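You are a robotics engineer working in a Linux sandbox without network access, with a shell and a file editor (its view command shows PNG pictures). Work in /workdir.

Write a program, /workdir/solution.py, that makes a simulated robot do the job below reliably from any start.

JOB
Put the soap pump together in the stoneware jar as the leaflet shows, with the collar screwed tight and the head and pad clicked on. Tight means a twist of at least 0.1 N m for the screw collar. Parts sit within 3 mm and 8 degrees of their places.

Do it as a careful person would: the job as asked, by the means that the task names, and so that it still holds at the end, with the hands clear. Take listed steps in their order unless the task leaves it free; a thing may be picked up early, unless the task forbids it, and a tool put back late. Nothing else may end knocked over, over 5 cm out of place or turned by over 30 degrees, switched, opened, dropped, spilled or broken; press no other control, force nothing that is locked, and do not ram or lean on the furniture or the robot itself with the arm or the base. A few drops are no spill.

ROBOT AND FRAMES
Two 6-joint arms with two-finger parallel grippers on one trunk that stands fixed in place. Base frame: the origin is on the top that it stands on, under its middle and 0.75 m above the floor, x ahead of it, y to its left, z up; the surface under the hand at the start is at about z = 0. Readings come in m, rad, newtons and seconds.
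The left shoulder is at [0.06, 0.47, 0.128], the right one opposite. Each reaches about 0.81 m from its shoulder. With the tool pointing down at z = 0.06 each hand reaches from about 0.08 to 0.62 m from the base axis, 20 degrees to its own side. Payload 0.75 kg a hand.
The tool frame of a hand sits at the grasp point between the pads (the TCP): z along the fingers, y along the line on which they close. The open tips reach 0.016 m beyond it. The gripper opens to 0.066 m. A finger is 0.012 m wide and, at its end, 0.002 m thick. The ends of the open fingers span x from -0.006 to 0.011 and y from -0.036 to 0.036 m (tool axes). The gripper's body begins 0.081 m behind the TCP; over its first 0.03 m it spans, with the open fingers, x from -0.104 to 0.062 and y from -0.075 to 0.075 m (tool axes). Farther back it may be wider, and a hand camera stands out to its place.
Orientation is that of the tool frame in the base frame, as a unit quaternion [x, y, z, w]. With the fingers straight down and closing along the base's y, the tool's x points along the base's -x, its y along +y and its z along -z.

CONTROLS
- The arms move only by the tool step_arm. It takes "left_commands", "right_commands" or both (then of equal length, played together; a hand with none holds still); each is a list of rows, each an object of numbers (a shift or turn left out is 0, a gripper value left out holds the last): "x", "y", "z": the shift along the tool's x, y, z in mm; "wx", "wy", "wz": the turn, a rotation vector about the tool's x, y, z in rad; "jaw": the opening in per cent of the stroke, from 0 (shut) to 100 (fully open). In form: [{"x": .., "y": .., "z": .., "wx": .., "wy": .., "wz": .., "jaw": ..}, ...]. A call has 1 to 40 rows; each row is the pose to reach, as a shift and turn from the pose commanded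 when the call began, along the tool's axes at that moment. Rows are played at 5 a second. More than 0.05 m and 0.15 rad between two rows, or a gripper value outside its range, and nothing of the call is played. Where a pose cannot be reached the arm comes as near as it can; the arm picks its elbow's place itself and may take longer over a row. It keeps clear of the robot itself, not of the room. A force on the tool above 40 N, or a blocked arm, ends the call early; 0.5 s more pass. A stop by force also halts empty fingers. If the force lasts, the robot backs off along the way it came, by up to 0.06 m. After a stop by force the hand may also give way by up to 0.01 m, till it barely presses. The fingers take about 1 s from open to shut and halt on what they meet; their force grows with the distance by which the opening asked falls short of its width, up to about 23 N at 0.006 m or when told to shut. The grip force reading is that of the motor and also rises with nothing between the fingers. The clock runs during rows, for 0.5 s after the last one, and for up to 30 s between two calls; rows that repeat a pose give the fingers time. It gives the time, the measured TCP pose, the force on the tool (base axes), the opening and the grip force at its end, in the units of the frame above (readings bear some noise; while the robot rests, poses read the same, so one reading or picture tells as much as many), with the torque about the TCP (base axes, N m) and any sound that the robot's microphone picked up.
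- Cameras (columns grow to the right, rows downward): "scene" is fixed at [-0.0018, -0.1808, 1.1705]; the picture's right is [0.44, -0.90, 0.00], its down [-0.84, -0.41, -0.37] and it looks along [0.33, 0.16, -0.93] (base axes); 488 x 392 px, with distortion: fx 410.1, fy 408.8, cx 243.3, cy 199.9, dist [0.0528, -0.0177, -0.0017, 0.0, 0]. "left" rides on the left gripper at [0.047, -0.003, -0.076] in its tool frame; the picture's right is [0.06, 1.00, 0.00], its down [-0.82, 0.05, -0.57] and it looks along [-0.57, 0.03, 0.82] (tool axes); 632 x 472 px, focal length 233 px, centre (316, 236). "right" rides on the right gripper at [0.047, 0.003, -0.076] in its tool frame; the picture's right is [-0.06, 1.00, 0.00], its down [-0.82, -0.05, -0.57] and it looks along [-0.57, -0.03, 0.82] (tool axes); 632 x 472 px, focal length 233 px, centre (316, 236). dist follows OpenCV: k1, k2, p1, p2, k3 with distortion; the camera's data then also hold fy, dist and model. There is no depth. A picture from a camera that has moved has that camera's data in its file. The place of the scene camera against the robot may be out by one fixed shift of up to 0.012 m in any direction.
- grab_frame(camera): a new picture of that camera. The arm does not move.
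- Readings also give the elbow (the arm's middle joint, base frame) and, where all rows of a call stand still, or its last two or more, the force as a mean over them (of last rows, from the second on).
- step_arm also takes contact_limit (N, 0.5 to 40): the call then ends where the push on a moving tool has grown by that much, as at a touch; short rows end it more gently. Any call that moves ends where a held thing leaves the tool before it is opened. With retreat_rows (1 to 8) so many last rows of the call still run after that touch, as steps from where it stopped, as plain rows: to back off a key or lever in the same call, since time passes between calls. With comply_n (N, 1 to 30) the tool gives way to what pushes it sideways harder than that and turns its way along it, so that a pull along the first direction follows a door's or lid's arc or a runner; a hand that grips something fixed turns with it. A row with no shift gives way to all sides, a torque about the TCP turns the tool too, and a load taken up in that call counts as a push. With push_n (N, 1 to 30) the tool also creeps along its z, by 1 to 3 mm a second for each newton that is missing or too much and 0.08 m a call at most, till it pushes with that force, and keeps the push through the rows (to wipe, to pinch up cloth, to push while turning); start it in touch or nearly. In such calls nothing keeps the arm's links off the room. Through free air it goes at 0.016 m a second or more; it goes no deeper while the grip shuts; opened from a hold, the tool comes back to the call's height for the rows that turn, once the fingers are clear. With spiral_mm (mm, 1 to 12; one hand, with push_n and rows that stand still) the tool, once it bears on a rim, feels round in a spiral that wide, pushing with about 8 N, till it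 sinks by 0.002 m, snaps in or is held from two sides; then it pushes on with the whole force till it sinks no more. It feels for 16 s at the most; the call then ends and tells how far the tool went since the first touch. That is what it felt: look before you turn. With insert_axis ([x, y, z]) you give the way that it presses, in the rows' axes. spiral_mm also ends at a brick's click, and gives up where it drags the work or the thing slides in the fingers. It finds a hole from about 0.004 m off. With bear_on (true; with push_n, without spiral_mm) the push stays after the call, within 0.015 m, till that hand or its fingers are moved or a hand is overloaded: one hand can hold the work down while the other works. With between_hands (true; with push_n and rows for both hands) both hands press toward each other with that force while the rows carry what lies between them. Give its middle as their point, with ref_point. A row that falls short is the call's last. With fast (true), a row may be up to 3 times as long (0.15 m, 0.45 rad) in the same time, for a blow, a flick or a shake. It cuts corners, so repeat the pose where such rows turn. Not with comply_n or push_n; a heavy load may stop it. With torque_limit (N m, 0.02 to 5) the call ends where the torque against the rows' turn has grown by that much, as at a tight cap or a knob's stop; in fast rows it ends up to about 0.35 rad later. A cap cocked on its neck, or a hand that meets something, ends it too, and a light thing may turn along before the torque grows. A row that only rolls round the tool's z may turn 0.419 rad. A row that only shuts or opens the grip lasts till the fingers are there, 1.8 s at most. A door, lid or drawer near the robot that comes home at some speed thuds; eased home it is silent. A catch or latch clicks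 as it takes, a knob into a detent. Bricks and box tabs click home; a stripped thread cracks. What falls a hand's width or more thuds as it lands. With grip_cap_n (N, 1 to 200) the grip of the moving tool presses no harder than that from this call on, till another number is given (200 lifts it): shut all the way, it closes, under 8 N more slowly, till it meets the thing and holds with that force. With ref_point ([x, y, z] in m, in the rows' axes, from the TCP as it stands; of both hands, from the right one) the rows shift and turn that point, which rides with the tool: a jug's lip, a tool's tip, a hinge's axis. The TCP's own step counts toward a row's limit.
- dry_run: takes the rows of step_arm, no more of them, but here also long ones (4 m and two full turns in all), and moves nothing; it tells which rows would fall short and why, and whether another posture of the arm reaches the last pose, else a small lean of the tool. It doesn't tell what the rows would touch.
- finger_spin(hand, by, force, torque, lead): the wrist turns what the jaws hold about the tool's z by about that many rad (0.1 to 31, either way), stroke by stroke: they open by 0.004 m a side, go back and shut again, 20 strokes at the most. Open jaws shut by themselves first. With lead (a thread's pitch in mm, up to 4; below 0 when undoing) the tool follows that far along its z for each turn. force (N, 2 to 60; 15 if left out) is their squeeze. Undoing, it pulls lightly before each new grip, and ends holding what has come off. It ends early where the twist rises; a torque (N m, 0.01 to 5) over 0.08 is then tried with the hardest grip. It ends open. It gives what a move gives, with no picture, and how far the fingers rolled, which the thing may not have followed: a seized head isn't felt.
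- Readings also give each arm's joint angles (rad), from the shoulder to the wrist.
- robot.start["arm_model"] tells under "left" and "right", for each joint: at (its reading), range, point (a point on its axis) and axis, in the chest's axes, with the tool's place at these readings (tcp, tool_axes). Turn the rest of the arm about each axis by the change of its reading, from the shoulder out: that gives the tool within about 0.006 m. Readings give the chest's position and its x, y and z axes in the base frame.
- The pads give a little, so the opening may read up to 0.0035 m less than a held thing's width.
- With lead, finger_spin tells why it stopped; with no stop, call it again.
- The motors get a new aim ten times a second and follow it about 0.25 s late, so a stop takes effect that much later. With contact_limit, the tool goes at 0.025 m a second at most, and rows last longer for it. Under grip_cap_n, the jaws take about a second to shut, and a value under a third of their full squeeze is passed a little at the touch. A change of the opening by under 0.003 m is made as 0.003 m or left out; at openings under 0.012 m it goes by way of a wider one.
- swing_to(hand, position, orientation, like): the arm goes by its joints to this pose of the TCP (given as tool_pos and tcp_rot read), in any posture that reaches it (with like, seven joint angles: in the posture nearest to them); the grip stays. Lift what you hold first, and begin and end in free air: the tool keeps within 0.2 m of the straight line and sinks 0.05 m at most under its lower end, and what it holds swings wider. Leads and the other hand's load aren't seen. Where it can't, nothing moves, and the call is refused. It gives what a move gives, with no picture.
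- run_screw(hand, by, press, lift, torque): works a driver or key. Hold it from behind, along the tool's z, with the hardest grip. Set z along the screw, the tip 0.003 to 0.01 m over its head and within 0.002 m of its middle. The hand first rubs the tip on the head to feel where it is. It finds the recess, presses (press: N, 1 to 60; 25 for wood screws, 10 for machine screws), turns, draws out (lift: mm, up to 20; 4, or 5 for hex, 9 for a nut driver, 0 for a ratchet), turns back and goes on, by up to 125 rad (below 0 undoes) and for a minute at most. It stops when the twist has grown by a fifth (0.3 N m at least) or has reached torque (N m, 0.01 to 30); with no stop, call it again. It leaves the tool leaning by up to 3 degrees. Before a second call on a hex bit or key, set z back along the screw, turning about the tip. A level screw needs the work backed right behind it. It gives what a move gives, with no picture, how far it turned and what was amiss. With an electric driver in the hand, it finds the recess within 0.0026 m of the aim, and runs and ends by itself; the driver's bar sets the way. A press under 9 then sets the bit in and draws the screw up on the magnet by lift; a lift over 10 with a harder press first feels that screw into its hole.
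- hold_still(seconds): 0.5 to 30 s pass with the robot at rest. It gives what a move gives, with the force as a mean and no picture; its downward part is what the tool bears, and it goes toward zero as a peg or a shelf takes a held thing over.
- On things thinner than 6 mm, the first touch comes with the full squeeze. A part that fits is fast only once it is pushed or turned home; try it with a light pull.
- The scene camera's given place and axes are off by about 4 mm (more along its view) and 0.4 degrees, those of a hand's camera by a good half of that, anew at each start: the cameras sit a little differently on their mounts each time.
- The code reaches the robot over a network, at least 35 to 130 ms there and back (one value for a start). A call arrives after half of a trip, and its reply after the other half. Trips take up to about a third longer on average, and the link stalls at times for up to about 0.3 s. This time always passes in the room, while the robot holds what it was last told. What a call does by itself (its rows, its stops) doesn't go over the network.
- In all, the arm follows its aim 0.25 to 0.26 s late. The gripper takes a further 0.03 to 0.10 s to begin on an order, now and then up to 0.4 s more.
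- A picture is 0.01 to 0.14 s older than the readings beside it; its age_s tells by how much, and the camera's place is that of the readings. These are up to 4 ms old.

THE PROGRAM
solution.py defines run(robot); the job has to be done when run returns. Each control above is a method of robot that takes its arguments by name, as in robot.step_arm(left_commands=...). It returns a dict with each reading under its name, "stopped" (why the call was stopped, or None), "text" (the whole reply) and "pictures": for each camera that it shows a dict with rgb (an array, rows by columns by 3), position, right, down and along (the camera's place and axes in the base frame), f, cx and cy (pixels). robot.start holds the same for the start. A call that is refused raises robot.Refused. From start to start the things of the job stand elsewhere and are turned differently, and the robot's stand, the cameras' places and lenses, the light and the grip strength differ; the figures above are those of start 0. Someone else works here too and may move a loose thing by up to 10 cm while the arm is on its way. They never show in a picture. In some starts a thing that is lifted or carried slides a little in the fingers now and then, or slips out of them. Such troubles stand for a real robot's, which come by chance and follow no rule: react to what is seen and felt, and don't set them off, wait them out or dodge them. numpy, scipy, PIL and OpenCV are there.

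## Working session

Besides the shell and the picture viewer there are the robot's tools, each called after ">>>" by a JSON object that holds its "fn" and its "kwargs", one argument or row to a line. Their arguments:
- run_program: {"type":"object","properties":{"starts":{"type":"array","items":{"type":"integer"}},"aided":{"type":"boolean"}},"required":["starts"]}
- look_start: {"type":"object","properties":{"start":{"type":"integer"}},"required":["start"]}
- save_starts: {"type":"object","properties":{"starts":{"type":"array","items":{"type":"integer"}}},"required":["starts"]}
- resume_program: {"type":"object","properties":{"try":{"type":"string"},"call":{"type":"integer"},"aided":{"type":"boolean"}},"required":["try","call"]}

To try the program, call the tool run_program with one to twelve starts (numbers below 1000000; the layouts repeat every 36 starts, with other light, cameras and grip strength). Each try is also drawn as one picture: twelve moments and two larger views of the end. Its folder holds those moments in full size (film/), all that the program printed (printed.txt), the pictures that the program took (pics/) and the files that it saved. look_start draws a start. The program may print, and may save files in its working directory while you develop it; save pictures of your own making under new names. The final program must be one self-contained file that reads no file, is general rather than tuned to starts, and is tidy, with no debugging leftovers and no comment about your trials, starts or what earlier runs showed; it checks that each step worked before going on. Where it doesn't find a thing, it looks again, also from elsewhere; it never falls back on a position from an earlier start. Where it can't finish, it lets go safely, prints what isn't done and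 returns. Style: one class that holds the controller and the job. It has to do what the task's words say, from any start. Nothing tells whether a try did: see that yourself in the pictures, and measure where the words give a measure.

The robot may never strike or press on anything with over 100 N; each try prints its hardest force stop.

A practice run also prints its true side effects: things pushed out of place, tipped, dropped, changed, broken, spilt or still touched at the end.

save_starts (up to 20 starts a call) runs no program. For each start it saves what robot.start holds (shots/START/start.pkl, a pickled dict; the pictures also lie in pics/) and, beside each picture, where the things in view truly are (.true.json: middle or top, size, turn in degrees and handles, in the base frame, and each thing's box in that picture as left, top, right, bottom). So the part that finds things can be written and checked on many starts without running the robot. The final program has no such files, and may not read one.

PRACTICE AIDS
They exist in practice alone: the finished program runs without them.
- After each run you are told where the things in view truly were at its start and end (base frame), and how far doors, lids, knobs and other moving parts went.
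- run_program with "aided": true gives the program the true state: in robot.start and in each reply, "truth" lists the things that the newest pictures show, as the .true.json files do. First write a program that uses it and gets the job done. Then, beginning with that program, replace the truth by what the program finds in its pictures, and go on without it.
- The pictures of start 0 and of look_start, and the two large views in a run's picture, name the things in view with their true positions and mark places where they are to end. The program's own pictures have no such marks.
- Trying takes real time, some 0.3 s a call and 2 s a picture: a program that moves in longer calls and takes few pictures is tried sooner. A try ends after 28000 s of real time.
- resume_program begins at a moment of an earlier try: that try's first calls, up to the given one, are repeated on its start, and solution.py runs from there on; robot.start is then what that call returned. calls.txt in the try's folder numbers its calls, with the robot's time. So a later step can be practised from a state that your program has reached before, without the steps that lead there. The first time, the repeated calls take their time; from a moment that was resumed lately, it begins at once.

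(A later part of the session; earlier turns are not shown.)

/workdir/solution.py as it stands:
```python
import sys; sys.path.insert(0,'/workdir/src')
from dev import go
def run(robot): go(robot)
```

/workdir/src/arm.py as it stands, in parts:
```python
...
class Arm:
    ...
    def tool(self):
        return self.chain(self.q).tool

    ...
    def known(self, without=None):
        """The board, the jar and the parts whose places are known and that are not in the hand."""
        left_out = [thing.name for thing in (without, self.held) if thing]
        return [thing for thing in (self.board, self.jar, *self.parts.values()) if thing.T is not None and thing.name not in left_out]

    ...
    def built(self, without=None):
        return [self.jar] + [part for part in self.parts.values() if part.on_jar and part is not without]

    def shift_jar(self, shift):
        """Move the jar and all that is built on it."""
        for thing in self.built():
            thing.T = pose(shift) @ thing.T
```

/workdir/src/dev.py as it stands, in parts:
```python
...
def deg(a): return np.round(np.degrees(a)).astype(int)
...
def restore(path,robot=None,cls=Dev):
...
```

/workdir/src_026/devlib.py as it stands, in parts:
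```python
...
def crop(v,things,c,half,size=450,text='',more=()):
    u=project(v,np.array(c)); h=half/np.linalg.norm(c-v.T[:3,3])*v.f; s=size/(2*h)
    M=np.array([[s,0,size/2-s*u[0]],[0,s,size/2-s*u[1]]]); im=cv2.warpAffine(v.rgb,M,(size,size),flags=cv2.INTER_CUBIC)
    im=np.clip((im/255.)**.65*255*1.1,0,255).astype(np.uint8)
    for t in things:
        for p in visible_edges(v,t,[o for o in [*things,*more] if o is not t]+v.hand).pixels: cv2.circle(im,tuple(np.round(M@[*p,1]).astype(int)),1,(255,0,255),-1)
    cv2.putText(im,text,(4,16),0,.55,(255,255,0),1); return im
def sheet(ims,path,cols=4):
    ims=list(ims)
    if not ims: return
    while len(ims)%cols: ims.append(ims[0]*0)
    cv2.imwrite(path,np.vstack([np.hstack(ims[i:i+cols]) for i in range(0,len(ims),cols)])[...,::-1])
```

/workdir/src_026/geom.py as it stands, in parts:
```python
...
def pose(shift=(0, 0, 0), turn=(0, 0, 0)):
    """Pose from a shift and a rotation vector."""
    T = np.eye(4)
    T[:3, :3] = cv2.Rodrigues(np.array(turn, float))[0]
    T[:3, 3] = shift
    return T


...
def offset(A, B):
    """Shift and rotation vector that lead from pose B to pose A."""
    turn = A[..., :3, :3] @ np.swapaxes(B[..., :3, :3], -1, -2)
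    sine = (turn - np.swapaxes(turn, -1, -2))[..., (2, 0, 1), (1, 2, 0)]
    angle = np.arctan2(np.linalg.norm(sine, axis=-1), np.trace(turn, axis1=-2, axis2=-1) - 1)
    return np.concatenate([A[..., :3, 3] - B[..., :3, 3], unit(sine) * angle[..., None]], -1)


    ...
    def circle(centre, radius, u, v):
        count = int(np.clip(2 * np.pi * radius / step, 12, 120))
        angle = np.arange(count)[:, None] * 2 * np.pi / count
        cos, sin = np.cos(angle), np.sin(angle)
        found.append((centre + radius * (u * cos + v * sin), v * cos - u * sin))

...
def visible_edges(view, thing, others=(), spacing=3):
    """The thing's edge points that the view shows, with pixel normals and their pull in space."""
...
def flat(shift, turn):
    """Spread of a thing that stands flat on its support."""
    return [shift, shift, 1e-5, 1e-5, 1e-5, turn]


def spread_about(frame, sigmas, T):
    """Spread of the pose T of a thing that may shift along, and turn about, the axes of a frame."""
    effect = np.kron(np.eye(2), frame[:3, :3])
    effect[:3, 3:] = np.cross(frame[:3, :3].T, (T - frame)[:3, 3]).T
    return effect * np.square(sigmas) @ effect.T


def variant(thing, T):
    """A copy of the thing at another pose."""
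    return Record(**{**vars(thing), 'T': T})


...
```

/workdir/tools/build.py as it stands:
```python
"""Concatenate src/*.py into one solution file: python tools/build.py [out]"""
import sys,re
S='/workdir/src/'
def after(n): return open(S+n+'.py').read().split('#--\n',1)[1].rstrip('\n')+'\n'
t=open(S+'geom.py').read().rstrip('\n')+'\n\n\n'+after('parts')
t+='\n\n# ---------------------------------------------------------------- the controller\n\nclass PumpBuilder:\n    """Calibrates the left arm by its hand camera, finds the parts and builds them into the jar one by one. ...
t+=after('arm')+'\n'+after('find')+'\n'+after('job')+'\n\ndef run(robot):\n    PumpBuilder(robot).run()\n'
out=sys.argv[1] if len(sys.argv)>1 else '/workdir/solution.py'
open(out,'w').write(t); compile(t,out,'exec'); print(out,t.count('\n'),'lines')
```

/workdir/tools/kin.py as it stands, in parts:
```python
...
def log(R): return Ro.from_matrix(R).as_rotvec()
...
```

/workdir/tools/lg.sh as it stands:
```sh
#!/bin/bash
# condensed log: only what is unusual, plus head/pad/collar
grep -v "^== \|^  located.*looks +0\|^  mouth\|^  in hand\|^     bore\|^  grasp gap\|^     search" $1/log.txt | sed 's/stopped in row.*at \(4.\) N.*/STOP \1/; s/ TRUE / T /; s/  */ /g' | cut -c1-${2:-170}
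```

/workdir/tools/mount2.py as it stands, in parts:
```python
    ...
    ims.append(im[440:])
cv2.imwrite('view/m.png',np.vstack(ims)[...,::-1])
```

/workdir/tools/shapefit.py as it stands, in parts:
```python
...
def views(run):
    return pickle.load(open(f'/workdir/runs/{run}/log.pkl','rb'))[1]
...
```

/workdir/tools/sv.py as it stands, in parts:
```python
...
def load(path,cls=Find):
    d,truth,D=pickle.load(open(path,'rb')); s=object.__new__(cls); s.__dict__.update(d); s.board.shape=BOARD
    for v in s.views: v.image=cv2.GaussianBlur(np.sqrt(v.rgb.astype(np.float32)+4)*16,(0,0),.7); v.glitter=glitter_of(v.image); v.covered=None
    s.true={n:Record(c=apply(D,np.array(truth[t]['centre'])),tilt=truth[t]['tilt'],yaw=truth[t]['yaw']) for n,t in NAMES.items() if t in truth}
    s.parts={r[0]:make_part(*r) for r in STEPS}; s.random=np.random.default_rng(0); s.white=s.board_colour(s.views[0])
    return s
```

>>> {"fn": "run_program", "kwargs": {
  "starts": [39,58],
  "aided": true
}}

```text
start 39: the program ran to its end; ended at 1218 s after 574 calls; force stops 0; side effects: none; picture: runs/027_start39/film.png
truly, at the start (base frame, m): neck seal middle [0.215, 0.375, 0.013], turned -90.0 degrees; pump barrel middle [0.385, 0.38, 0.039], turned -90.0 degrees; dip tube middle [0.385, 0.32, 0.04], turned -90.0 degrees; valve ball middle [0.216, 0.268, 0.014], turned -112.0 degrees; pump spring middle [0.413, 0.259, 0.021], turned -121.0 degrees; piston middle [0.215, 0.055, 0.038], turned -90.0 degrees; guide ring middle [0.162, 0.307, 0.01], turned 2.0 degrees; lock sleeve middle [0.17, 0.201, 0.012], turned 141.0 degrees; screw collar middle [0.268, 0.028, 0.021], turned 153.0 degrees; spout head middle [0.438, 0.135, 0.012], turned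 179.0 degrees; thumb pad middle [0.29, 0.375, 0.013], turned -90.0 degrees; bottle cap middle [0.34, -0.285, 0.081], turned -95.0 degrees; white spray button middle [0.349, 0.496, 0.109], slid to -0.0 (shut 0.0, open 0.005); spray hood middle [0.349, 0.496, 0.106], turned -25.0 degrees; bottle cap middle [0.25, -0.28, 0.081], turned -85.0 degrees; stoneware jar middle [0.33, 0.22, 0.066], turned -90.0 degrees
truly, at the end (base frame, m): guide ring middle [0.332, 0.218, 0.137], turned -14.0 degrees; lock sleeve middle [0.327, 0.218, 0.154], turned -93.0 degrees; screw collar middle [0.332, 0.218, 0.126], turned -13.0 degrees; spout head middle [0.313, 0.218, 0.178], turned -91.0 degrees; thumb pad middle [0.332, 0.218, 0.194], turned -30.0 degrees; stoneware jar middle [0.332, 0.218, 0.066], turned -91.0 degrees; bottle cap middle [0.34, -0.285, 0.081], turned -95.0 degrees; bottle cap middle [0.25, -0.28, 0.081], turned -85.0 degrees; parts board middle [0.31, 0.219, 0.022], turned -90.0 degrees; white spray button middle [0.349, 0.496, 0.109], slid to -0.0 (shut 0.0, open 0.005); medium travel bottle middle [0.34, -0.285, 0.043], turned -95.0 degrees; medium travel bottle middle [0.25, -0.28, 0.043], turned -85.0 degrees; spray top middle [0.411, 0.486, 0.061], turned 20.0 degrees; spray top middle [0.349, 0.496, 0.053], turned -25.0 degrees; soap pump middle [0.512, 0.501, 0.163], slid to -0.0 (shut 0.0, open 0.011); tall spray bottle middle [0.411, 0.486, 0.053], turned 20.0 degrees
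truly, parts that move: white spray button slides from 0 (shut) to 5 (open) mm: -0 at the start, -0 to -0 on the way, -0 at the end; blue spray button slides from 0 (shut) to 5 (open) mm: -0 at the start, -0 to -0 on the way, -0 at the end; pump swivel turns from 0 (shut) to 360 (open) degrees: 0 at the start, 0 to 0 on the way, 0 at the end; soap pump slides from 0 (shut) to 11 (open) mm: -0 at the start, -0 to -0 on the way, -0 at the end
Trying again, as the spring would not go in.
Trying again, as the spring would not go in.
Trying again, as the spring would not go in.
The soap pump is put together.

start 58: the program ran to its end; ended at 1213 s after 463 calls; force stops 0; side effects: none; picture: runs/027_start58/film.png
truly, at the start (base frame, m): neck seal middle [0.265, 0.325, 0.013], turned -90.0 degrees; pump barrel middle [0.435, 0.33, 0.039], turned -90.0 degrees; dip tube middle [0.435, 0.27, 0.04], turned -90.0 degrees; valve ball middle [0.227, 0.098, 0.014], turned 33.0 degrees; pump spring middle [0.451, 0.069, 0.021], turned 86.0 degrees; piston middle [0.265, 0.005, 0.038], turned -90.0 degrees; guide ring middle [0.234, 0.24, 0.017], turned 78.0 degrees; lock sleeve middle [0.275, 0.167, 0.014], turned -65.0 degrees; screw collar middle [0.504, -0.003, 0.019], turned -159.0 degrees; spout head middle [0.492, 0.256, 0.013], turned 62.0 degrees; thumb pad middle [0.34, 0.325, 0.013], turned -90.0 degrees; white spray button middle [0.399, 0.446, 0.109], slid to -0.0 (shut 0.0, open 0.005); spray hood middle [0.399, 0.446, 0.106], turned -25.0 degrees; blue spray button middle [0.461, 0.436, 0.124], slid to -0.0 (shut 0.0, open 0.005); spray top middle [0.399, 0.446, 0.053], turned -25.0 degrees; spray top middle [0.461, 0.436,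 0.061], turned 20.0 degrees
truly, at the end (base frame, m): piston middle [0.354, 0.171, 0.147], turned -83.0 degrees; guide ring middle [0.353, 0.172, 0.138], turned 0.0 degrees; lock sleeve middle [0.275, 0.166, 0.014], turned -65.0 degrees; screw collar middle [0.354, 0.171, 0.129], turned -3.0 degrees; spout head middle [0.492, 0.256, 0.013], turned 60.0 degrees; thumb pad middle [0.34, 0.325, 0.013], turned -90.0 degrees; blue spray button middle [0.461, 0.436, 0.124], slid to -0.0 (shut 0.0, open 0.005); white spray button middle [0.399, 0.446, 0.109], slid to -0.0 (shut 0.0, open 0.005); spray top middle [0.461, 0.436, 0.061], turned 20.0 degrees; spray top middle [0.399, 0.446, 0.053], turned -25.0 degrees; bottle cap middle [0.3, -0.33, 0.081], turned -85.0 degrees; pump collar middle [0.558, 0.451, 0.075], turned -3.0 degrees; stoneware jar middle [0.354, 0.171, 0.066], turned -53.0 degrees; tall spray bottle middle [0.461, 0.436, 0.053], turned 20.0 degrees; slim spray bottle middle [0.399, 0.446, 0.045], turned -25.0 degrees; medium travel bottle middle [0.3, -0.33, 0.043], turned -85.0 degrees
truly, parts that move: white spray button slides from 0 (shut) to 5 (open) mm: -0 at the start, -0 to -0 on the way, -0 at the end; blue spray button slides from 0 (shut) to 5 (open) mm: -0 at the start, -0 to -0 on the way, -0 at the end; soap pump slides from 0 (shut) to 11 (open) mm: -0 at the start, -0 to -0 on the way, -0 at the end; pump swivel turns from 0 (shut) to 360 (open) degrees: 0 at the start, 0 to 0 on the way, 0 at the end
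Trying again, as the jar is not to be seen.
Trying again, as the jar is not to be seen.
Trying again, as the jar is not to be seen.
Trying again, as the jar had to be found again.
Trying again, as the jar had to be found again.
Trying again, as the jar is not to be seen.
Trying again, as the jar had to be found again.
Trying again, as the jar had to be found again.
Giving up, as the collar could not be built in.
Not done, or not seen to be home: collar, sleeve, head, pad.
```

```bash
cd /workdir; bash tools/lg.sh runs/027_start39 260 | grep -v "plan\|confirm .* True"
```

```text
 mount [ 3. -0.6 1.4]
 located collar [ -63. -192.4 0.3] tilt 1 looks +2 46s T c[ -62. -192.] foot 0 tilt 0 yaw 153.0
>> seal call 21 t=104 real 126
 led (0.6 0.6) (-0.1 0.2) 1/4 1/7 (-0.3 -0.1) 1/4 1/7 (0.3 -0.9) 0/4 1/7 (-0.1 0.1) (0.5 0.9) 1/4 1/4 2/7 2/10 (-0.6 0.3) (-1.6 -0.2) 4/4
 inspect seal True [ -0.3 0.1 115.9] tilt 5 yaw 0.68+0.51 n403 T c[ 0. -1.] foot 113 tilt 5 yaw -99.0
 press seal call 56
 137.7@2 129.4@2 128.0@5 125.5@4 122.9@7 122.1@18 139.6@-3
 inspect seal True [ 0.5 -1.7 110.4] tilt 3 yaw 0.44+0.44 n378 T c[0. 0.] foot 109 tilt 11 yaw -102.0
>> barrel call 66 t=212 real 284
 led (0.3 -1.2) (0.6 -1.2) 4/4 10/9 15/14 16/19 24/24 30/29 34/34 40/39 44/44 49/49 54/54 55/56
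 inspect barrel True [ 0.3 2.6 64.8] tilt 3 yaw 0.71+0.33 n257 T c[1. 2.] foot 62 tilt 5 yaw -80.0
 press barrel call 95
 137.2@2 131.0@2 128.3@2 126.7@7 126.6@15 145.7@-3
 inspect barrel True [ 0.5 -0.1 62.6] tilt 0 yaw 0.76+0.38 n252 T c[1. 0.] foot 62 tilt 0 yaw -80.0
>> tube call 104 t=288 real 415
 led (1.0 -0.7) (-0.2 -0.1) 5/4 10/9 14/14 20/19 25/24 30/29 35/34 40/39 45/44 49/49 54/54 59/59
 inspect tube True T c[0. 0.] foot 15 tilt 1 yaw -107.0
>> ball call 132 t=346 real 497
 led (1.0 1.0) (-1.3 1.6) (-1.0 0.4) 3/3
 inspect ball True T c[0. 1.] foot 77 tilt 24 yaw 2.0
>> spring call 150 t=392 real 556
 led (-1.2 -0.1) (0.1 0.2) 0/4 1/9 (1.2 0.1) (1.4 0.8) 1/4 1/9 (-0.4 1.5) (0.7 0.6) 1/4 2/9 (-0.2 -0.9) (1.2 1.0) 1/5 1/10 (0.2 -0.1) (-0.3 0.4) 2/4 2/9 (0.7 -0.5) 2/5 2/10 (-1.8 -0.1) (-1.0 0.8) (1.1 1.0)
!! TROUBLE call 185 RuntimeError: the spring would not go in < ['put_on', 'lead_in'] T c[4. 3.] foot 138 tilt 7 yaw -165.0
 led (-0.5 0.8) (-0.4 0.1) 1/4 1/9 (1.0 0.9) (-0.5 1.3) 1/4 2/9 (-0.9 -1.4) (-0.4 -1.1) 1/5 2/10 (0.7 -0.3) (2.1 0.3) 1/5 1/10 (-1.6 0.1) (-2.2 0.0) 1/4 3/9 (1.5 0.1) (1.4 -0.7) 1/6 2/11 (-0.8 1.7) (0.3 0.1)
!! TROUBLE call 215 RuntimeError: the spring would not go in < ['put_on', 'lead_in'] T c[2. 2.] foot 137 tilt 10 yaw -154.0
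 led (0.8 -0.5) (-0.2 -0.3) 3/4 3/9 (-0.1 -1.1) (-0.5 -0.9) 2/6 3/11 (0.6 -0.1) (-1.0 -0.7) 3/6 3/11 (1.0 0.9) 2/6 2/11 (-1.8 -1.8) (-1.7 0.2) 3/5 3/10 (2.2 -1.1) (1.5 0.2) 2/6 2/11 (-0.5 1.1) (-0.9 1.4)
!! TROUBLE call 244 RuntimeError: the spring would not go in < ['put_on', 'lead_in'] T c[3. 1.] foot 138 tilt 9 yaw 165.0
 led (0.0 1.8) (-2.1 0.9) (-0.4 -0.5) 3/4 8/9 11/12
 inspect spring True T c[-1. -1.] foot 81 tilt 1 yaw -12.0
>> piston call 277 t=624 real 1035
 led (0.2 0.8) (0.0 -0.5) 3/4 6/7
 inspect piston True [ 0.2 -0.4 110.8] tilt 2 yaw 0.74+0.54 n170 T c[0. 0.] foot 109 tilt 2 yaw -48.0
 press piston call 294
 183.6@3 174.8@1 174.7@-2 175.2@-2 173.0@6 173.0@7 172.9@13 172.8@15 193.3@-2
 inspect piston True [ -0. -0.4 110.5] tilt 2 yaw 0.77+0.51 n170 T c[0. 0.] foot 109 tilt 2 yaw -48.0
>> guide call 306 t=689 real 1131
 led (0.2 -0.9) (-0.8 -0.1) (-0.3 -0.5) (0.6 -0.2) 5/4 10/9 16/14 19/19 25/24 29/29 34/34 40/39 45/44 48/48
 inspect guide True [ 0.4 0.3 121.2] tilt 1 yaw 0.70+0.74 n290 T c[0. 0.] foot 121 tilt 0 yaw -11.0
>> collar call 335 t=750 real 1235
 led (0.3 1.0) (-0.2 0.5) 4/4 8/9 13/14 18/19 23/24 29/29 34/34 38/39 43/44 49/49 54/54 56/57
 inspect collar True [ 0.3 0. 111.4] tilt 0 yaw 0.74+0.56 n280 T c[0. 0.] foot 112 tilt 0 yaw 179.0
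 screw collar call 366
 stroke [-0.3 0.2] 7/10 6/10 5/11 2/10 5/12 11/11 5/15 4/14 8/13 6/13 7/13 8/14 5/13 7/12 9/11 2/12 7/12 9/12 6/11 4/12 6/12 5/15 4/14 4/15 | sank 3.5 free 0.06 ([0.331, 0.218], -90.0) T c[0. 0.] foot 108 tilt 0 yaw -97.0
 stroke [-0.1 -0.5] 2/14 4/11 4/11 4/10 9/9 7/11 8/13 4/13 8/12 7/12 6/9 9/12 0/13 4/13 5/10 5/12 9/11 10/11 10/10 6/10 6/11 6/10 6/13 33/10 46/11 | sank 3.7 free 0.06 ([0.332, 0.218], -90.0) T c[0. 0.] foot 105 tilt 0 yaw -13.0
 inspect collar True [ 0. 0. 105.5] tilt 0 yaw 0.77+0.50 n256 T c[0. 0.] foot 105 tilt 0 yaw -13.0
>> sleeve call 441 t=910 real 1619
 label 180 0.88
 front 180 T -91.0
 led (0.0 1.9) (0.4 1.8) (-0.5 1.5) (-0.6 0.4) (-1.4 0.3) (0.1 0.3) 5/4 10/9 15/14 19/19 24/24 28/29
 inspect sleeve True [ 1.6 0.3 140.7] tilt 2 yaw 160 0.74+0.70 n207 T c[-4. 1.] foot 140 tilt 0 yaw -110.0
 turn_to_front sleeve call 473
 inspect sleeve True [ 1.4 0.4 141. ] tilt 0 yaw 178 0.71+0.56 n213 T c[-5. 0.] foot 140 tilt 0 yaw -92.0
>> head call 483 t=999 real 1757
 cal 0.00 0
 led (-1.1 -0.0) (-0.2 -0.3) 2/4 6/9 7/11 10/14
 inspect head True [ 1.2 0.5 161.1] tilt 0 yaw 127 0.63+0.53 n350 T c[-11. 15.] foot 161 tilt 2 yaw -144.0
 turn_to_front head call 509
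 inspect head True [ 1.7 0.6 161.7] tilt 2 yaw 179 0.63+0.53 n432 T c[-19. 0.] foot 161 tilt 1 yaw -91.0
 press head call 522
 [530 step_arm] ['heard: snap']
 203.4@2 190.8@2 190.2@2 189.6@6 189.1@11 187.4@14 186.3@21 182.1@20 203.1@-4
 inspect head True [ 0.3 0.1 154.4] tilt 1 yaw 179 0.60+0.55 n409 T c[-19. 0.] foot 154 tilt 1 yaw -91.0
>> sleeve call 534 t=1126 real 2005
 inspect sleeve True [ 1.1 0.6 141.6] tilt 4 yaw 176 0.73+0.57 n88 T c[-5. 0.] foot 140 tilt 0 yaw -93.0
>> head call 537 t=1135 real 2013
 inspect head True [ 0.7 0.8 154.3] tilt 1 yaw -180 0.61+0.60 n454 T c[-19. 0.] foot 154 tilt 1 yaw -91.0
>> pad call 540 t=1141 real 2020
 led (-0.2 0.1) (0.0 0.9) (0.5 1.4) (-0.2 0.7) (0.0 -0.6) (0.2 0.9) 2/2
 inspect pad True [ 0.6 -0.4 183.8] tilt 0 yaw 0.72+0.74 n284 T c[ 0. -1.] foot 183 tilt 1 yaw -30.0
 press pad call 561
 [569 step_arm] ['heard: snap']
 204.6@2 199.9@3 198.4@2 194.7@9 194.6@7 194.4@13 194.2@16 193.1@19 211.8@-4
 inspect pad True [ 0.4 0. 182.6] tilt 1 yaw 0.72+0.72 n248 T c[0. 0.] foot 182 tilt 0 yaw -30.0
FINAL seal c[-1. 0.] foot 110 tilt 0 yaw -103.0 | barrel c[-1. 0.] foot 62 tilt 0 yaw -81.0 | tube c[-1. 1.] foot 15 tilt 1 yaw -108.0 | ball c[-1. 0.] foot 77 tilt 22 yaw 0.0 | spring c[-1. 0.] foot 81 tilt 1 yaw -14.0 | piston c[0. 0.] foot 109 tilt 1 yaw -4
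end call 574 real 2166 cpu 73 {'swing_to': 2, 'step_arm': 2044, 'grab_frame': 48}
```

```bash
cd /workdir; bash tools/lg.sh runs/027_start58 300 | grep -v "plan\|confirm .* True"; ls runs/027_start58
```

```text
 mount [1.3 1.6 1.1]
>> seal call 28 t=118 real 143
 led (-1.3 0.6) (0.7 -0.5) (0.8 -0.6) (-0.4 0.3) 1/4 1/7 (-1.0 0.5) (-1.0 0.9) 1/4 2/7 2/10 (-0.4 -0.6) 1/4 1/7 (0.9 -1.7) (0.2 1.3) 2/4 2/4 2/7 2/10 (-1.4 0.6) (-1.8 -0.3) 3/4
 inspect seal True [ -0. -0.5 116.7] tilt 3 yaw 0.61+0.56 n403 T c[0. 0.] foot 114 tilt 4 yaw 173.0
 press seal call 66
 138.1@2 129.3@3 129.7@0 129.0@2 128.8@3 127.9@11 123.5@11 123.2@21 144.0@-4
 inspect seal True [ -0.4 -0. 110.1] tilt 1 yaw 0.59+0.54 n419 T c[0. 1.] foot 110 tilt 0 yaw 173.0
>> barrel call 78 t=240 real 317
 led (0.1 -1.1) (0.7 -0.4) 4/4 9/9 14/14 18/19 23/24 29/29 34/34 39/39 45/44 49/49 54/54 56/56
 inspect barrel True [-0.6 -0.3 62.4] tilt 0 yaw 0.66+0.22 n262 T c[-1. 0.] foot 62 tilt 0 yaw 179.0
 press barrel call 105
 137.5@3 128.8@3 127.2@2 127.1@10 127.1@13 147.2@-3
 inspect barrel True [-0.9 -0.1 62.5] tilt 1 yaw 0.66+0.40 n253 T c[-1. 0.] foot 62 tilt 0 yaw 179.0
>> tube call 114 t=310 real 431
 led (-0.5 0.5) (0.6 -0.3) 4/4 9/9 14/14 19/19 24/24 29/29 33/34 38/39 44/44 49/49 53/54 59/59
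 inspect tube True T c[0. 1.] foot 15 tilt 1 yaw -97.0
>> ball call 142 t=362 real 498
 located ball [-152.6 -71.8 -0.1] tilt 0 looks +9 88s T c[-154. -71.] foot 0 tilt 0 yaw 33.0
 led (1.0 -0.3) (0.5 -0.4) 3/3
 inspect ball True T c[-1. 0.] foot 76 tilt 87 yaw 88.0
>> spring call 181 t=492 real 634
 led (0.0 -0.7) (0.2 0.4) 4/4 10/9 13/13
 inspect spring True T c[-1. 1.] foot 81 tilt 1 yaw 55.0
>> piston call 202 t=537 real 697
 led (-1.8 0.4) (-0.4 -0.7) (-1.0 -0.1) (-0.6 -0.0) 4/4 6/7
 inspect piston True [ -1.1 0.3 119.2] tilt 0 yaw 0.62+0.57 n222 T c[-1. 0.] foot 119 tilt 0 yaw -119.0
 press piston call 224
 191.7@2 183.6@2 181.9@5 181.5@6 178.5@9 174.9@9 171.8@15 191.9@-3
 inspect piston True [ -0.7 0. 109.3] tilt 1 yaw 0.66+0.41 n163 T c[-1. 1.] foot 109 tilt 1 yaw -119.0
>> guide call 235 t=617 real 795
 led (0.7 0.7) (-0.3 1.1) (-0.4 -0.2) 4/4 9/9 13/14 19/19 25/24 30/29 35/34 39/39 43/44 48/48
 inspect guide True [ -0.5 0.4 121.1] tilt 1 yaw 0.55+0.68 n288 T c[-1. 0.] foot 121 tilt 0 yaw -23.0
>> collar call 264 t=681 real 907
 led (0.1 0.8) (0.7 0.1) 4/4 9/9 13/14 21/19 25/24 29/29 33/34 39/39 43/44 47/49 51/54 56/57
 cal 0.31 1
!! TROUBLE call 309 RuntimeError: the jar is not to be seen < ['inspect', 'check_jar'] T c[0. 0.] foot 112 tilt 0 yaw -89.0
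 cal 0.32 1
!! TROUBLE call 328 RuntimeError: the jar is not to be seen < ['inspect', 'check_jar'] T c[0. 0.] foot 112 tilt 0 yaw -89.0
 cal 0.37 0
!! TROUBLE call 347 RuntimeError: the jar is not to be seen < ['inspect', 'check_jar'] T c[0. 0.] foot 112 tilt 0 yaw -89.0
 cal 0.40 3
!! TROUBLE call 354 RuntimeError: the jar had to be found again < ['inspect', 'check_jar'] T c[0. 0.] foot 112 tilt 0 yaw -89.0
 inspect collar True [ 0.5 0.3 110.9] tilt 1 yaw 0.57+0.39 n229 T c[0. 0.] foot 112 tilt 0 yaw -89.0
 screw collar call 359
 stroke [ 0.5 -0.8] 9/10 10/8 4/10 8/8 9/8 13/12 10/9 13/10 8/11 9/12 8/12 10/13 7/11 5/11 10/11 10/9 7/8 7/8 5/7 7/9 8/8 6/10 8/9 11/8 | sank 3.4 free 0.08 ([0.354, 0.171], -53.0) T c[0. 0.] foot 108 tilt 0 yaw -3.0
!! TROUBLE call 401 RuntimeError: the jar had to be found again < ['finish', 'screw', 'check_jar'] T c[0. 0.] foot 109 tilt 0 yaw -3.0
 inspect collar True [ -0.1 0. 107.7] tilt 2 yaw 0.65+0.36 n158 T c[0. 0.] foot 109 tilt 0 yaw -3.0
 screw collar call 406
!! TROUBLE call 429 RuntimeError: the jar is not to be seen < ['finish', 'screw', 'check_jar'] T c[0. 0.] foot 109 tilt 0 yaw -3.0
 inspect collar True [ 0.7 -0.8 107.5] tilt 1 yaw 0.62+0.52 n133 T c[0. 0.] foot 109 tilt 0 yaw -3.0
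 screw collar call 434
!! TROUBLE call 444 RuntimeError: the jar had to be found again < ['finish', 'screw', 'check_jar'] T c[0. 0.] foot 109 tilt 0 yaw -3.0
 inspect collar True [ -0.2 0.1 107.8] tilt 2 yaw 0.65+0.38 n160 T c[0. 0.] foot 109 tilt 0 yaw -3.0
 screw collar call 449
!! TROUBLE call 460 RuntimeError: the jar had to be found again < ['finish', 'screw', 'check_jar'] T c[0. 0.] foot 109 tilt 0 yaw -3.0
FINAL seal c[-1. 0.] foot 110 tilt 0 yaw -150.0 | barrel c[-1. 1.] foot 62 tilt 0 yaw -144.0 | tube c[-1. 0.] foot 15 tilt 1 yaw -60.0 | ball c[-1. 1.] foot 75 tilt 64 yaw 105.0 | spring c[-1. 1.] foot 81 tilt 1 yaw 91.0 | piston c[0. 0.] foot 109 tilt 1 yaw -83.0 | guide c[-1. 1.] foot 121 tilt 0 y
end call 463 real 1618 cpu 179 {'swing_to': 2, 'step_arm': 1377, 'grab_frame': 62}
calls.txt
ck_ball.pkl
ck_barrel.pkl
ck_begin.pkl
ck_guide.pkl
ck_piston.pkl
ck_seal.pkl
ck_spring.pkl
ck_trouble309.pkl
ck_trouble328.pkl
ck_trouble347.pkl
ck_trouble354.pkl
ck_trouble401.pkl
ck_trouble429.pkl
ck_trouble444.pkl
ck_trouble460.pkl
ck_tube.pkl
film
film.png
log.txt
pics
printed.txt
sheet0.png
sheet1.png
solution.py
```

```bash
cd /workdir; export OMP_NUM_THREADS=1 OPENBLAS_NUM_THREADS=1; python - <<'E'
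import pickle,sys,glob,os
sys.path.insert(0,'src')
import geom
for f in sorted(glob.glob('runs/027_start58/ck_*.pkl'),key=os.path.getmtime):
    n,d,t=pickle.load(open(f,'rb')); j=t.get('stoneware jar',{})
    print(f[20:],n,j.get('centre'),j.get('yaw'),d['jar'].T[:3,3].round(4),t.get('parts board',{}).get('centre'),t.get('parts board',{}).get('yaw'),d['board'].T[:2,3].round(4))
E
sed -n '/>> collar/,/TROUBLE/p' runs/027_start58/log.txt | cut -c1-150; sed -n '/>> ball/,/>> spring/p' runs/027_start58/log.txt | cut -c1-150;  sed -n '/>> spring/,/>> piston/p' runs/027_start39/log.txt | grep -v led | cut -c1-150
```

```text
begin.pkl 28 [0.38, 0.17, 0.066] -90.0 [0.3803 0.1695 0.007 ] [0.36, 0.17, 0.022] -90.0 [0.3599 0.169 ]
seal.pkl 78 [0.38, 0.169, 0.066] -90.0 [0.3804 0.1691 0.007 ] [0.36, 0.17, 0.022] -90.0 [0.3599 0.169 ]
barrel.pkl 114 [0.381, 0.169, 0.066] -90.0 [0.3804 0.1687 0.007 ] [0.36, 0.17, 0.022] -90.0 [0.3599 0.169 ]
tube.pkl 142 [0.381, 0.169, 0.066] -90.0 [0.3808 0.1693 0.007 ] [0.36, 0.17, 0.022] -90.0 [0.3599 0.169 ]
ball.pkl 181 [0.381, 0.169, 0.066] -90.0 [0.3809 0.1685 0.007 ] [0.36, 0.17, 0.022] -90.0 [0.3599 0.169 ]
spring.pkl 202 [0.381, 0.169, 0.066] -90.0 [0.381  0.1689 0.007 ] [0.36, 0.17, 0.022] -90.0 [0.3599 0.169 ]
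piston.pkl 235 [0.381, 0.169, 0.066] -90.0 [0.3803 0.1691 0.007 ] [0.36, 0.17, 0.022] -90.0 [0.3599 0.169 ]
guide.pkl 264 [0.381, 0.169, 0.066] -90.0 [0.3804 0.1688 0.007 ] [0.36, 0.17, 0.022] -90.0 [0.3599 0.169 ]
trouble309.pkl 309 [0.353, 0.172, 0.066] -53.0 [0.3808 0.1689 0.007 ] [0.36, 0.17, 0.022] -90.0 [0.3599 0.169 ]
trouble328.pkl 328 [0.353, 0.172, 0.066] -53.0 [0.3811 0.1681 0.007 ] [0.36, 0.17, 0.022] -90.0 [0.3599 0.169 ]
trouble347.pkl 347 [0.353, 0.172, 0.066] -53.0 [0.3815 0.1681 0.007 ] [0.36, 0.17, 0.022] -90.0 [0.3599 0.169 ]
trouble354.pkl 354 [0.353, 0.172, 0.066] -53.0 [0.3529 0.1714 0.007 ] [0.36, 0.17, 0.022] -90.0 [0.3599 0.169 ]
trouble401.pkl 401 [0.354, 0.171, 0.066] -53.0 [0.353 0.171 0.007] [0.36, 0.17, 0.022] -90.0 [0.3599 0.169 ]
trouble429.pkl 429 [0.354, 0.171, 0.066] -53.0 [0.3532 0.1711 0.007 ] [0.36, 0.17, 0.022] -90.0 [0.3599 0.169 ]
trouble444.pkl 444 [0.354, 0.171, 0.066] -53.0 [0.353  0.1709 0.007 ] [0.36, 0.17, 0.022] -90.0 [0.3599 0.169 ]
trouble460.pkl 460 [0.354, 0.171, 0.066] -53.0 [0.353 0.171 0.007] [0.36, 0.17, 0.022] -90.0 [0.3599 0.169 ]
>> collar call 264 t=681 real 907
  plan collar lean 45 slant 30 
  confirm collar True [-0.3  0.4 -0.8] tilt 14 0.52+0.72
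  grasp gap 43.9 [-0.3  0.  -0.1] call 274
  in hand [ 1.1  0.4 -0.1] [ 0  1 -1] 0.64
  mouth [ -0.9   0.8 171.3] 0.61 call 277
  led (0.1 0.8) (0.7 0.1) 4/4 9/9 13/14 21/19 25/24 29/29 33/34 39/39 43/44 47/49 51/54 56/57
     cal 0.31 1
!! TROUBLE call 309 RuntimeError: the jar is not to be seen < ['inspect', 'check_jar'] TRUE c[0. 0.] foot 112 tilt 0 yaw -89.0
>> ball call 142 t=362 real 498
     search ball 44+38=63 48+10=52 42+20=52 36+22=47
     search ball 49+22=59 40+38=59 43+9=47 38+14=45
     search ball 39+37=58 43+9=47 38+14=45 34+8=38
     search ball 39+37=57 42+9=46 38+14=45 41+5=43
     search ball 40+38=58 40+16=48 41+12=47 42+8=45
     search ball 44+39=63 42+12=47 41+9=45 40+7=43
     search ball 44+39=63 39+13=45 36+19=45 40+0=40
     search ball 44+39=63 27+44=48 36+19=45 41+7=44
     search ball 44+39=63 36+19=45 41+7=44 16+51=42
     search ball 45+39=64 36+19=45 40+7=43 19+45=41
  located ball [-152.6  -71.8   -0.1] tilt 0 looks +9 88s TRUE c[-154.  -71.] foot 0 tilt 0 yaw 33.0
  plan ball lean 0 slant 0 
  confirm ball True [-0.7 -0.6  0.1] tilt 0 0.48+0.33
  grasp gap 12.2 [ 0.4 -0.  -0.5] call 172
  in hand [-1.3  0.2  2.5] [0 0 0] 0.79
  mouth [ -0.1   0.1 125.9] 0.63 call 174
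  led (1.0 -0.3) (0.5 -0.4) 3/3
     bore [-54 -55 -56 -61 -81 -98 -94 -79] 0.93
  inspect ball True TRUE c[-1.  0.] foot 76 tilt 87 yaw 88.0
== ck ball 181
>> spring call 181 t=492 real 634
>> spring call 150 t=392 real 556
  plan spring lean -30 slant 29 
  confirm spring True [ 0.1  0.7 -0.2] tilt 0 0.78+0.58
  grasp gap 17.9 [-0.2  0.  -1.2] call 157
  in hand [-1.5 -0.2  2.8] [ 0 -1 -1] 0.70
  mouth [  0.    0.7 126.3] 0.75 call 159
!! TROUBLE call 185 RuntimeError: the spring would not go in < ['put_on', 'lead_in'] TRUE c[4. 3.] foot 138 tilt 7 yaw -165.0
== ck trouble185 185
  in hand [ 1.2 -0.1 -1.3] [0 3 0] 0.76
  mouth [  0.2   0.5 126.3] 0.78 call 189
!! TROUBLE call 215 RuntimeError: the spring would not go in < ['put_on', 'lead_in'] TRUE c[2. 2.] foot 137 tilt 10 yaw -154.0
== ck trouble215 215
  in hand [ 0.  -0.2  0.7] [ 0  2 -2] 0.69
  mouth [  0.4  -0.  126.5] 0.77 call 219
!! TROUBLE call 244 RuntimeError: the spring would not go in < ['put_on', 'lead_in'] TRUE c[3. 1.] foot 138 tilt 9 yaw 165.0
== ck trouble244 244
  plan spring lean 0 slant 0 
  confirm spring True [-2.6  0.1  1.4] tilt 15 0.66+0.34
  plan spring lean 0 slant 15 
  confirm spring True [-1.5  0.9 -1.9] tilt 0 0.74+0.48
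  plan spring lean 0 slant 0 
  confirm spring True [-0.8  0.  -0. ] tilt 0 0.67+0.41
  grasp gap 18.2 [ 0.4  0.  -1.2] call 265
  in hand [-0.1  0.3 -0.9] [-1 -2  0] 0.73
  mouth [  0.5  -0.2 126.6] 0.76 call 267
     bore [ -69  -82  -87  -87  -95 -102  -94  -68] 0.50
  inspect spring True TRUE c[-1. -1.] foot 81 tilt 1 yaw -12.0
== ck spring 277
>> piston call 277 t=624 real 1035
```

View /workdir/runs/027_start58/sheet1.png

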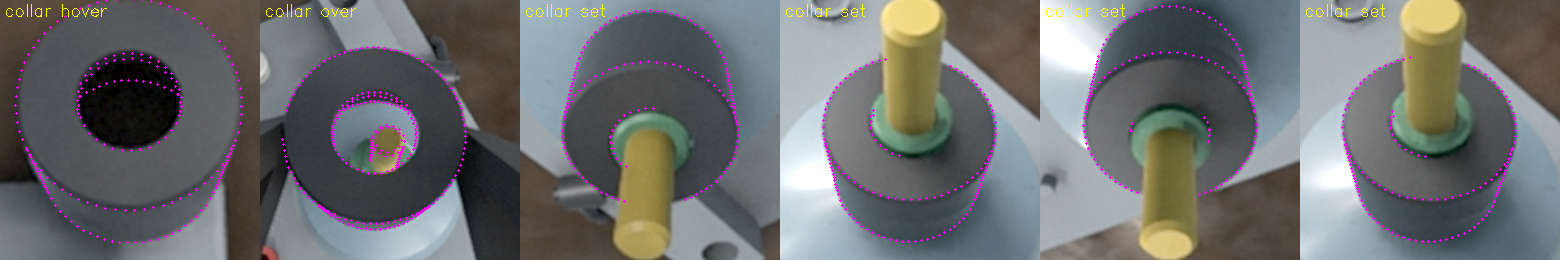

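View /workdir/runs/027_start39/sheet0.png

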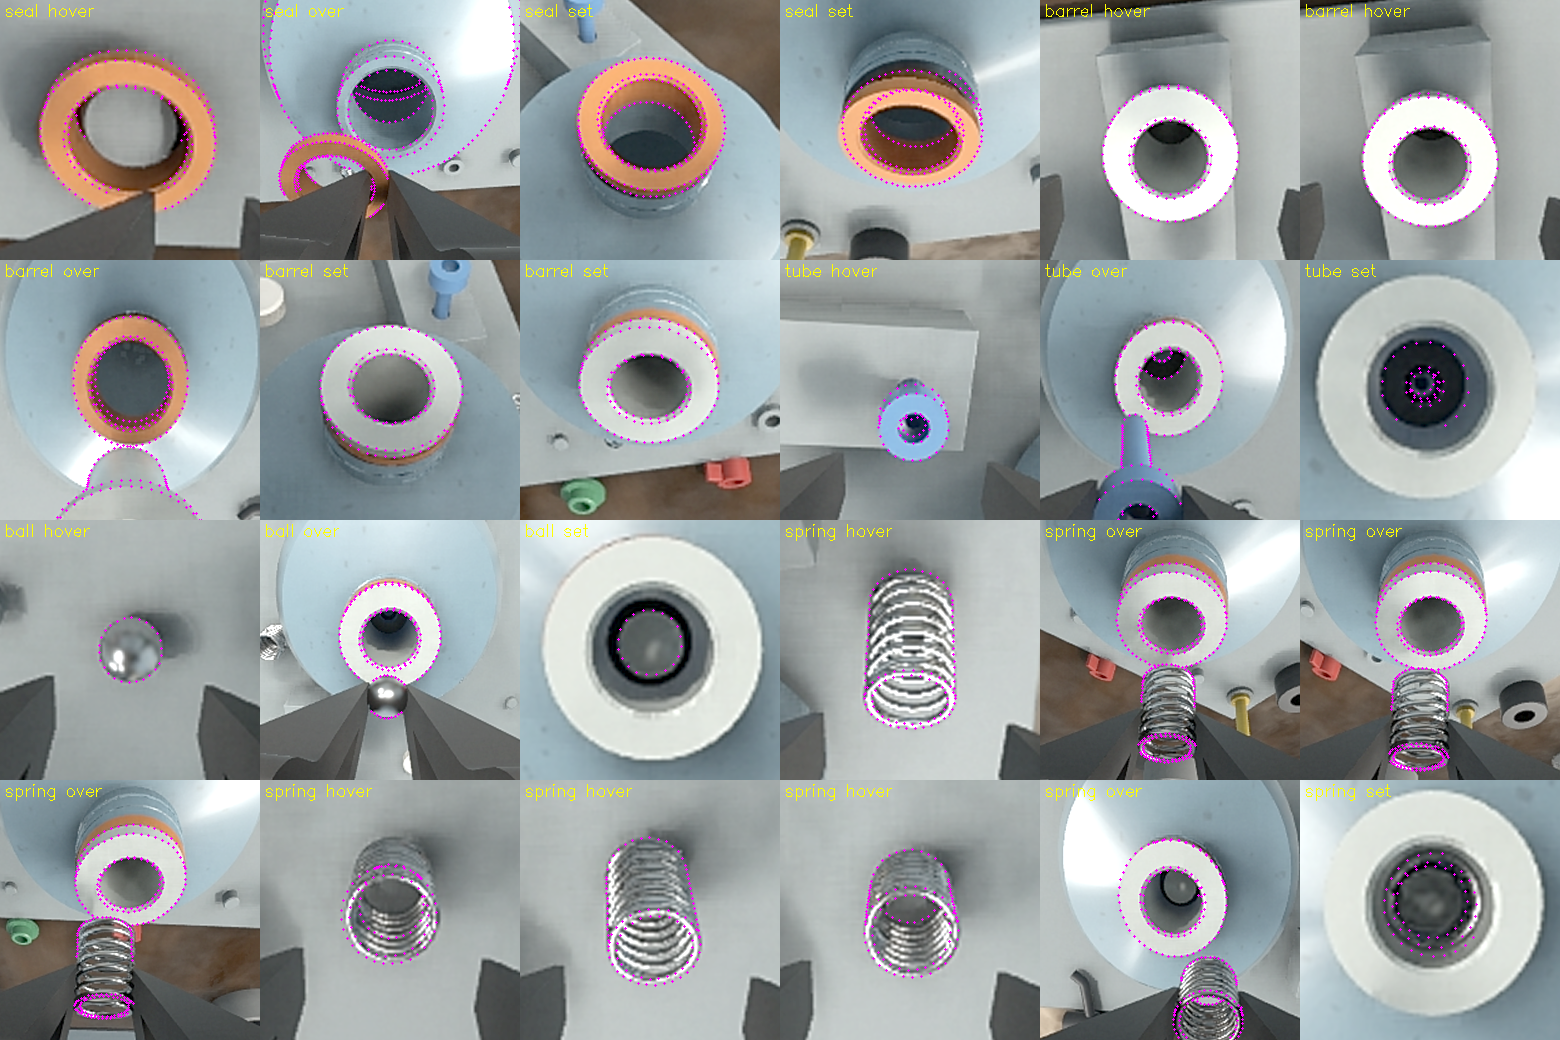

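```bash
cd /workdir; export OMP_NUM_THREADS=1 OPENBLAS_NUM_THREADS=1; sed -n 290,299p runs/027_start58/calls.txt | cut -c1-160; cat > tools/jar1.py <<'E'
import sys,pickle,time; sys.path.insert(0,'src')
from dev import *
s=restore('runs/027_start58/ck_trouble309.pkl')
ims=[]
for v in s.views[-9:-5]:
    im=v.rgb.copy()
    for p in visible_edges(v,s.jar,s.known(s.jar)+v.hand).pixels: cv2.circle(im,tuple(np.round(p).astype(int)),1,(255,0,255),-1)
    cv2.putText(im,'%d %.2f'%(v.number,v.support),(5,20),0,.7,(255,255,0),2); ims.append(im)
s=restore('runs/027_start58/ck_trouble401.pkl')
for v in s.views[-3:-1]:
    im=v.rgb.copy()
    for p in visible_edges(v,s.jar,s.known(s.jar)+v.hand).pixels: cv2.circle(im,tuple(np.round(p).astype(int)),1,(255,0,255),-1)
    cv2.putText(im,'%d %.2f'%(v.number,v.support),(5,20),0,.7,(255,255,0),2); ims.append(im)
sheet([cv2.resize(i,None,fx=.75,fy=.75,interpolation=cv2.INTER_AREA) for i in ims],'view/m.png',3)
E
python tools/jar1.py
```

```text
290 730.7 s step_arm
291 732.3 s step_arm
292 734.4 s step_arm
293 736.2 s step_arm
294 736.3 s grab_frame
295 744.0 s step_arm
296 744.1 s grab_frame
297 749.6 s step_arm
298 749.7 s grab_frame
299 760.6 s step_arm
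```

View /workdir/view/m.png

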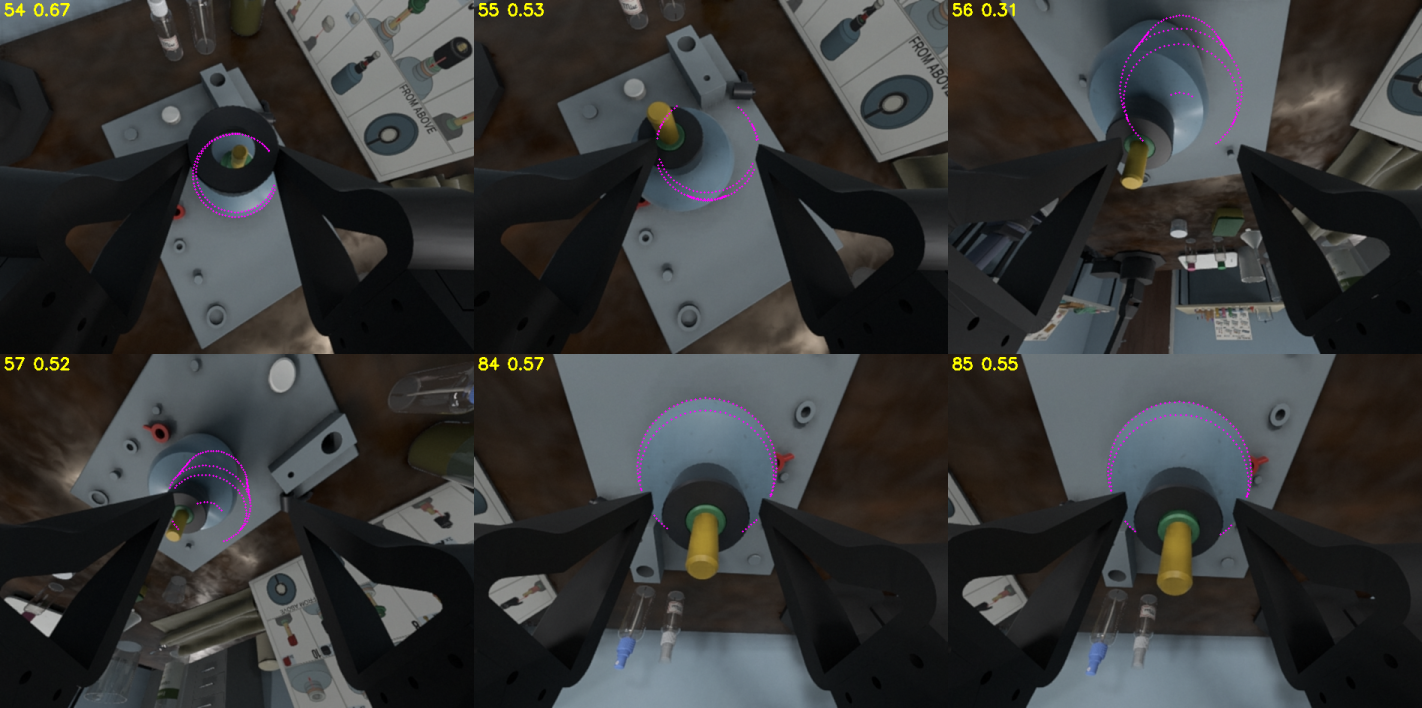

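```bash
cd /workdir; export OMP_NUM_THREADS=1 OPENBLAS_NUM_THREADS=1; cat > tools/jar2.py <<'E'
import sys,pickle,time; sys.path.insert(0,'src')
from dev import *
def sc(s,v):
    th=[fit(variant(t,t.T),[v],flat(MM,1e-5),s.known(t)+v.load,(3,)) for t in s.built()]
    seen=sum(t.seen for t in th)
    return sum(t.score*t.seen for t in th)/max(seen,1),' '.join('%s %.2f/%d'%(t.name[:3],t.score,t.seen) for t in th if t.seen>3)
for ck,sl in (('027_start58/ck_trouble460',slice(-16,None,2)),('027_start58/ck_tube',slice(-3,None)),('027_start39/ck_pad',slice(-3,None))):
  s=restore('runs/%s.pkl'%ck)
  for v in s.views[sl]:
    a,t=sc(s,v); W=[]
    for d in ((.005,0),(0,.005),(-.012,0),(0,-.012),(.03,.02),(-.03,.02),(0,-.06)):
        s.shift_jar((*d,0)); W.append(sc(s,v)[0]); s.shift_jar((-d[0],-d[1],0))
    print(v.number,'%.2f'%a,t,'| wrong',np.round(np.array(W)*100).astype(int))
E
python tools/jar2.py
```

```text
88 0.52 jar 0.51/208 pis 0.27/69 gui 0.50/71 col 0.67/138 | wrong [20 18 13 11  8  9 12]
90 0.48 jar 0.45/167 pis 0.31/52 gui 0.50/52 col 0.61/97 | wrong [14 21 12 14 12 11  3]
92 0.47 jar 0.42/116 gui 0.44/11 col 0.63/43 | wrong [35 14 17 11 12  8  9]
94 0.44 jar 0.43/192 pis 0.19/55 gui 0.47/58 col 0.54/108 | wrong [18 17 11  8 11  7  4]
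96 0.00  | wrong [0 0 0 0 1 0 0]
98 0.37 jar 0.29/132 pis 0.12/86 gui 0.40/108 col 0.52/183 | wrong [10 13  9  8  9  9  3]
100 0.49 jar 0.49/149 col 0.47/20 | wrong [12 16 12 13  9  7  5]
102 0.36 jar 0.28/130 pis 0.11/84 gui 0.38/103 col 0.52/178 | wrong [10 12  9  7 10 10  3]
25 0.50 jar 0.49/120 bar 0.65/13 | wrong [16 25  4 17  7  4 14]
26 0.55 jar 0.48/170 sea 0.81/36 bar 0.62/94 tub 0.43/34 | wrong [17 17 11 12 10 11  9]
27 0.45 jar 0.28/191 sea 0.76/18 bar 0.64/112 tub 0.56/59 | wrong [13 14 11 10  7  6  4]
79 0.66 jar 0.62/183 col 0.83/89 sle 0.61/30 hea 0.57/79 pad 0.68/135 | wrong [24 26 17 12 10 12 13]
80 0.66 jar 0.57/117 gui 0.51/8 col 0.81/66 sle 0.63/40 hea 0.58/80 pad 0.75/111 | wrong [31 24 17 11 15  9  2]
81 0.61 jar 0.61/172 col 0.77/81 sle 0.50/47 hea 0.48/93 pad 0.67/137 | wrong [25 24 17 16 14 15 14]
```

```bash
cd /workdir; export OMP_NUM_THREADS=1 OPENBLAS_NUM_THREADS=1; cat > tools/seal1.py <<'E'
import sys,pickle,time; sys.path.insert(0,'src')
from dev import *
ims=[]
for r in ('027_start39','027_start58','026_start12','025_start29'):
  s=restore('runs/%s/ck_seal.pkl'%r); p=s.parts['seal']
  os.system("sed -n '/>> seal/,/led/p' runs/%s/log.txt | grep 'plan\\|gap\\|hand'"%r)
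  V=[v for v in s.views if v.opening<.01]; v=V[0]
  T=v.tool@p.grip
  a=fit(variant(p,T),[v],[1e-6]*6,[],(2,),2)
  b=fit(variant(p,T),[v],spread_about(v.tool@pose(TIP-UP*.004),[1.5*MM]*3+[.1]*3,T),[],(4,2,2),2)
  print(r,'tool x in base',v.tool[:3,0].round(2),'%.2f %.2f'%(a.score,b.score),'free fit, base frame',offset(b.T,T)[:3]*1e3,'tool frame',offset(inv(v.tool)@b.T,p.grip)[:3]*1e3,deg(offset(inv(v.tool)@b.T,p.grip)[3:]))
  ims+=[crop(v,[x],T[:3,3]+UP*.006,.026,380) for x in (a,b)]
sheet(ims,'view/m.png',4)
E
python tools/seal1.py
```

```text
  plan seal lean -15 slant 13 
  grasp gap 6.0 [ 0.4  0.  -1.1] call 29
  in hand [-2.   0.1  0.7] [ 0 -1 -1] 0.69
  plan seal lean 0 slant 3 
  grasp gap 5.5 [0.2 0.  0.1] call 35
  in hand [-1.2 -0.1  0.8] [ 0 -1 -1] 0.60
  plan seal lean 0 slant 2 
  grasp gap 5.3 [0.2 0.  0.3] call 41
  in hand [-0.4  0.2  0.1] [1 0 0] 0.70
  plan seal lean 0 slant 2 
  grasp gap 5.5 [1.1 0.  0.5] call 38
  in hand [-1.9  0.   0.9] [ 0 -1 -1] 0.65
027_start39 tool x in base [ 0.9 -0.2 -0.3] 0.69 0.70 free fit, base frame [-0.  0. -0.] tool frame [-0. -0.  0.] [0 0 0]
027_start58 tool x in base [ 1.  0. -0.] 0.60 0.61 free fit, base frame [-0.2  0.2 -0.3] tool frame [-0.2 -0.2  0.3] [1 0 0]
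026_start12 tool x in base [-0.2  1.  -0. ] 0.70 0.70 free fit, base frame [-0.1 -0.1 -0.1] tool frame [-0.  -0.1  0.1] [1 0 0]
025_start29 tool x in base [-1.  -0.2 -0. ] 0.65 0.67 free fit, base frame [ 0.  -0.1 -0.2] tool frame [ 0.  -0.1  0.2] [1 1 0]
```

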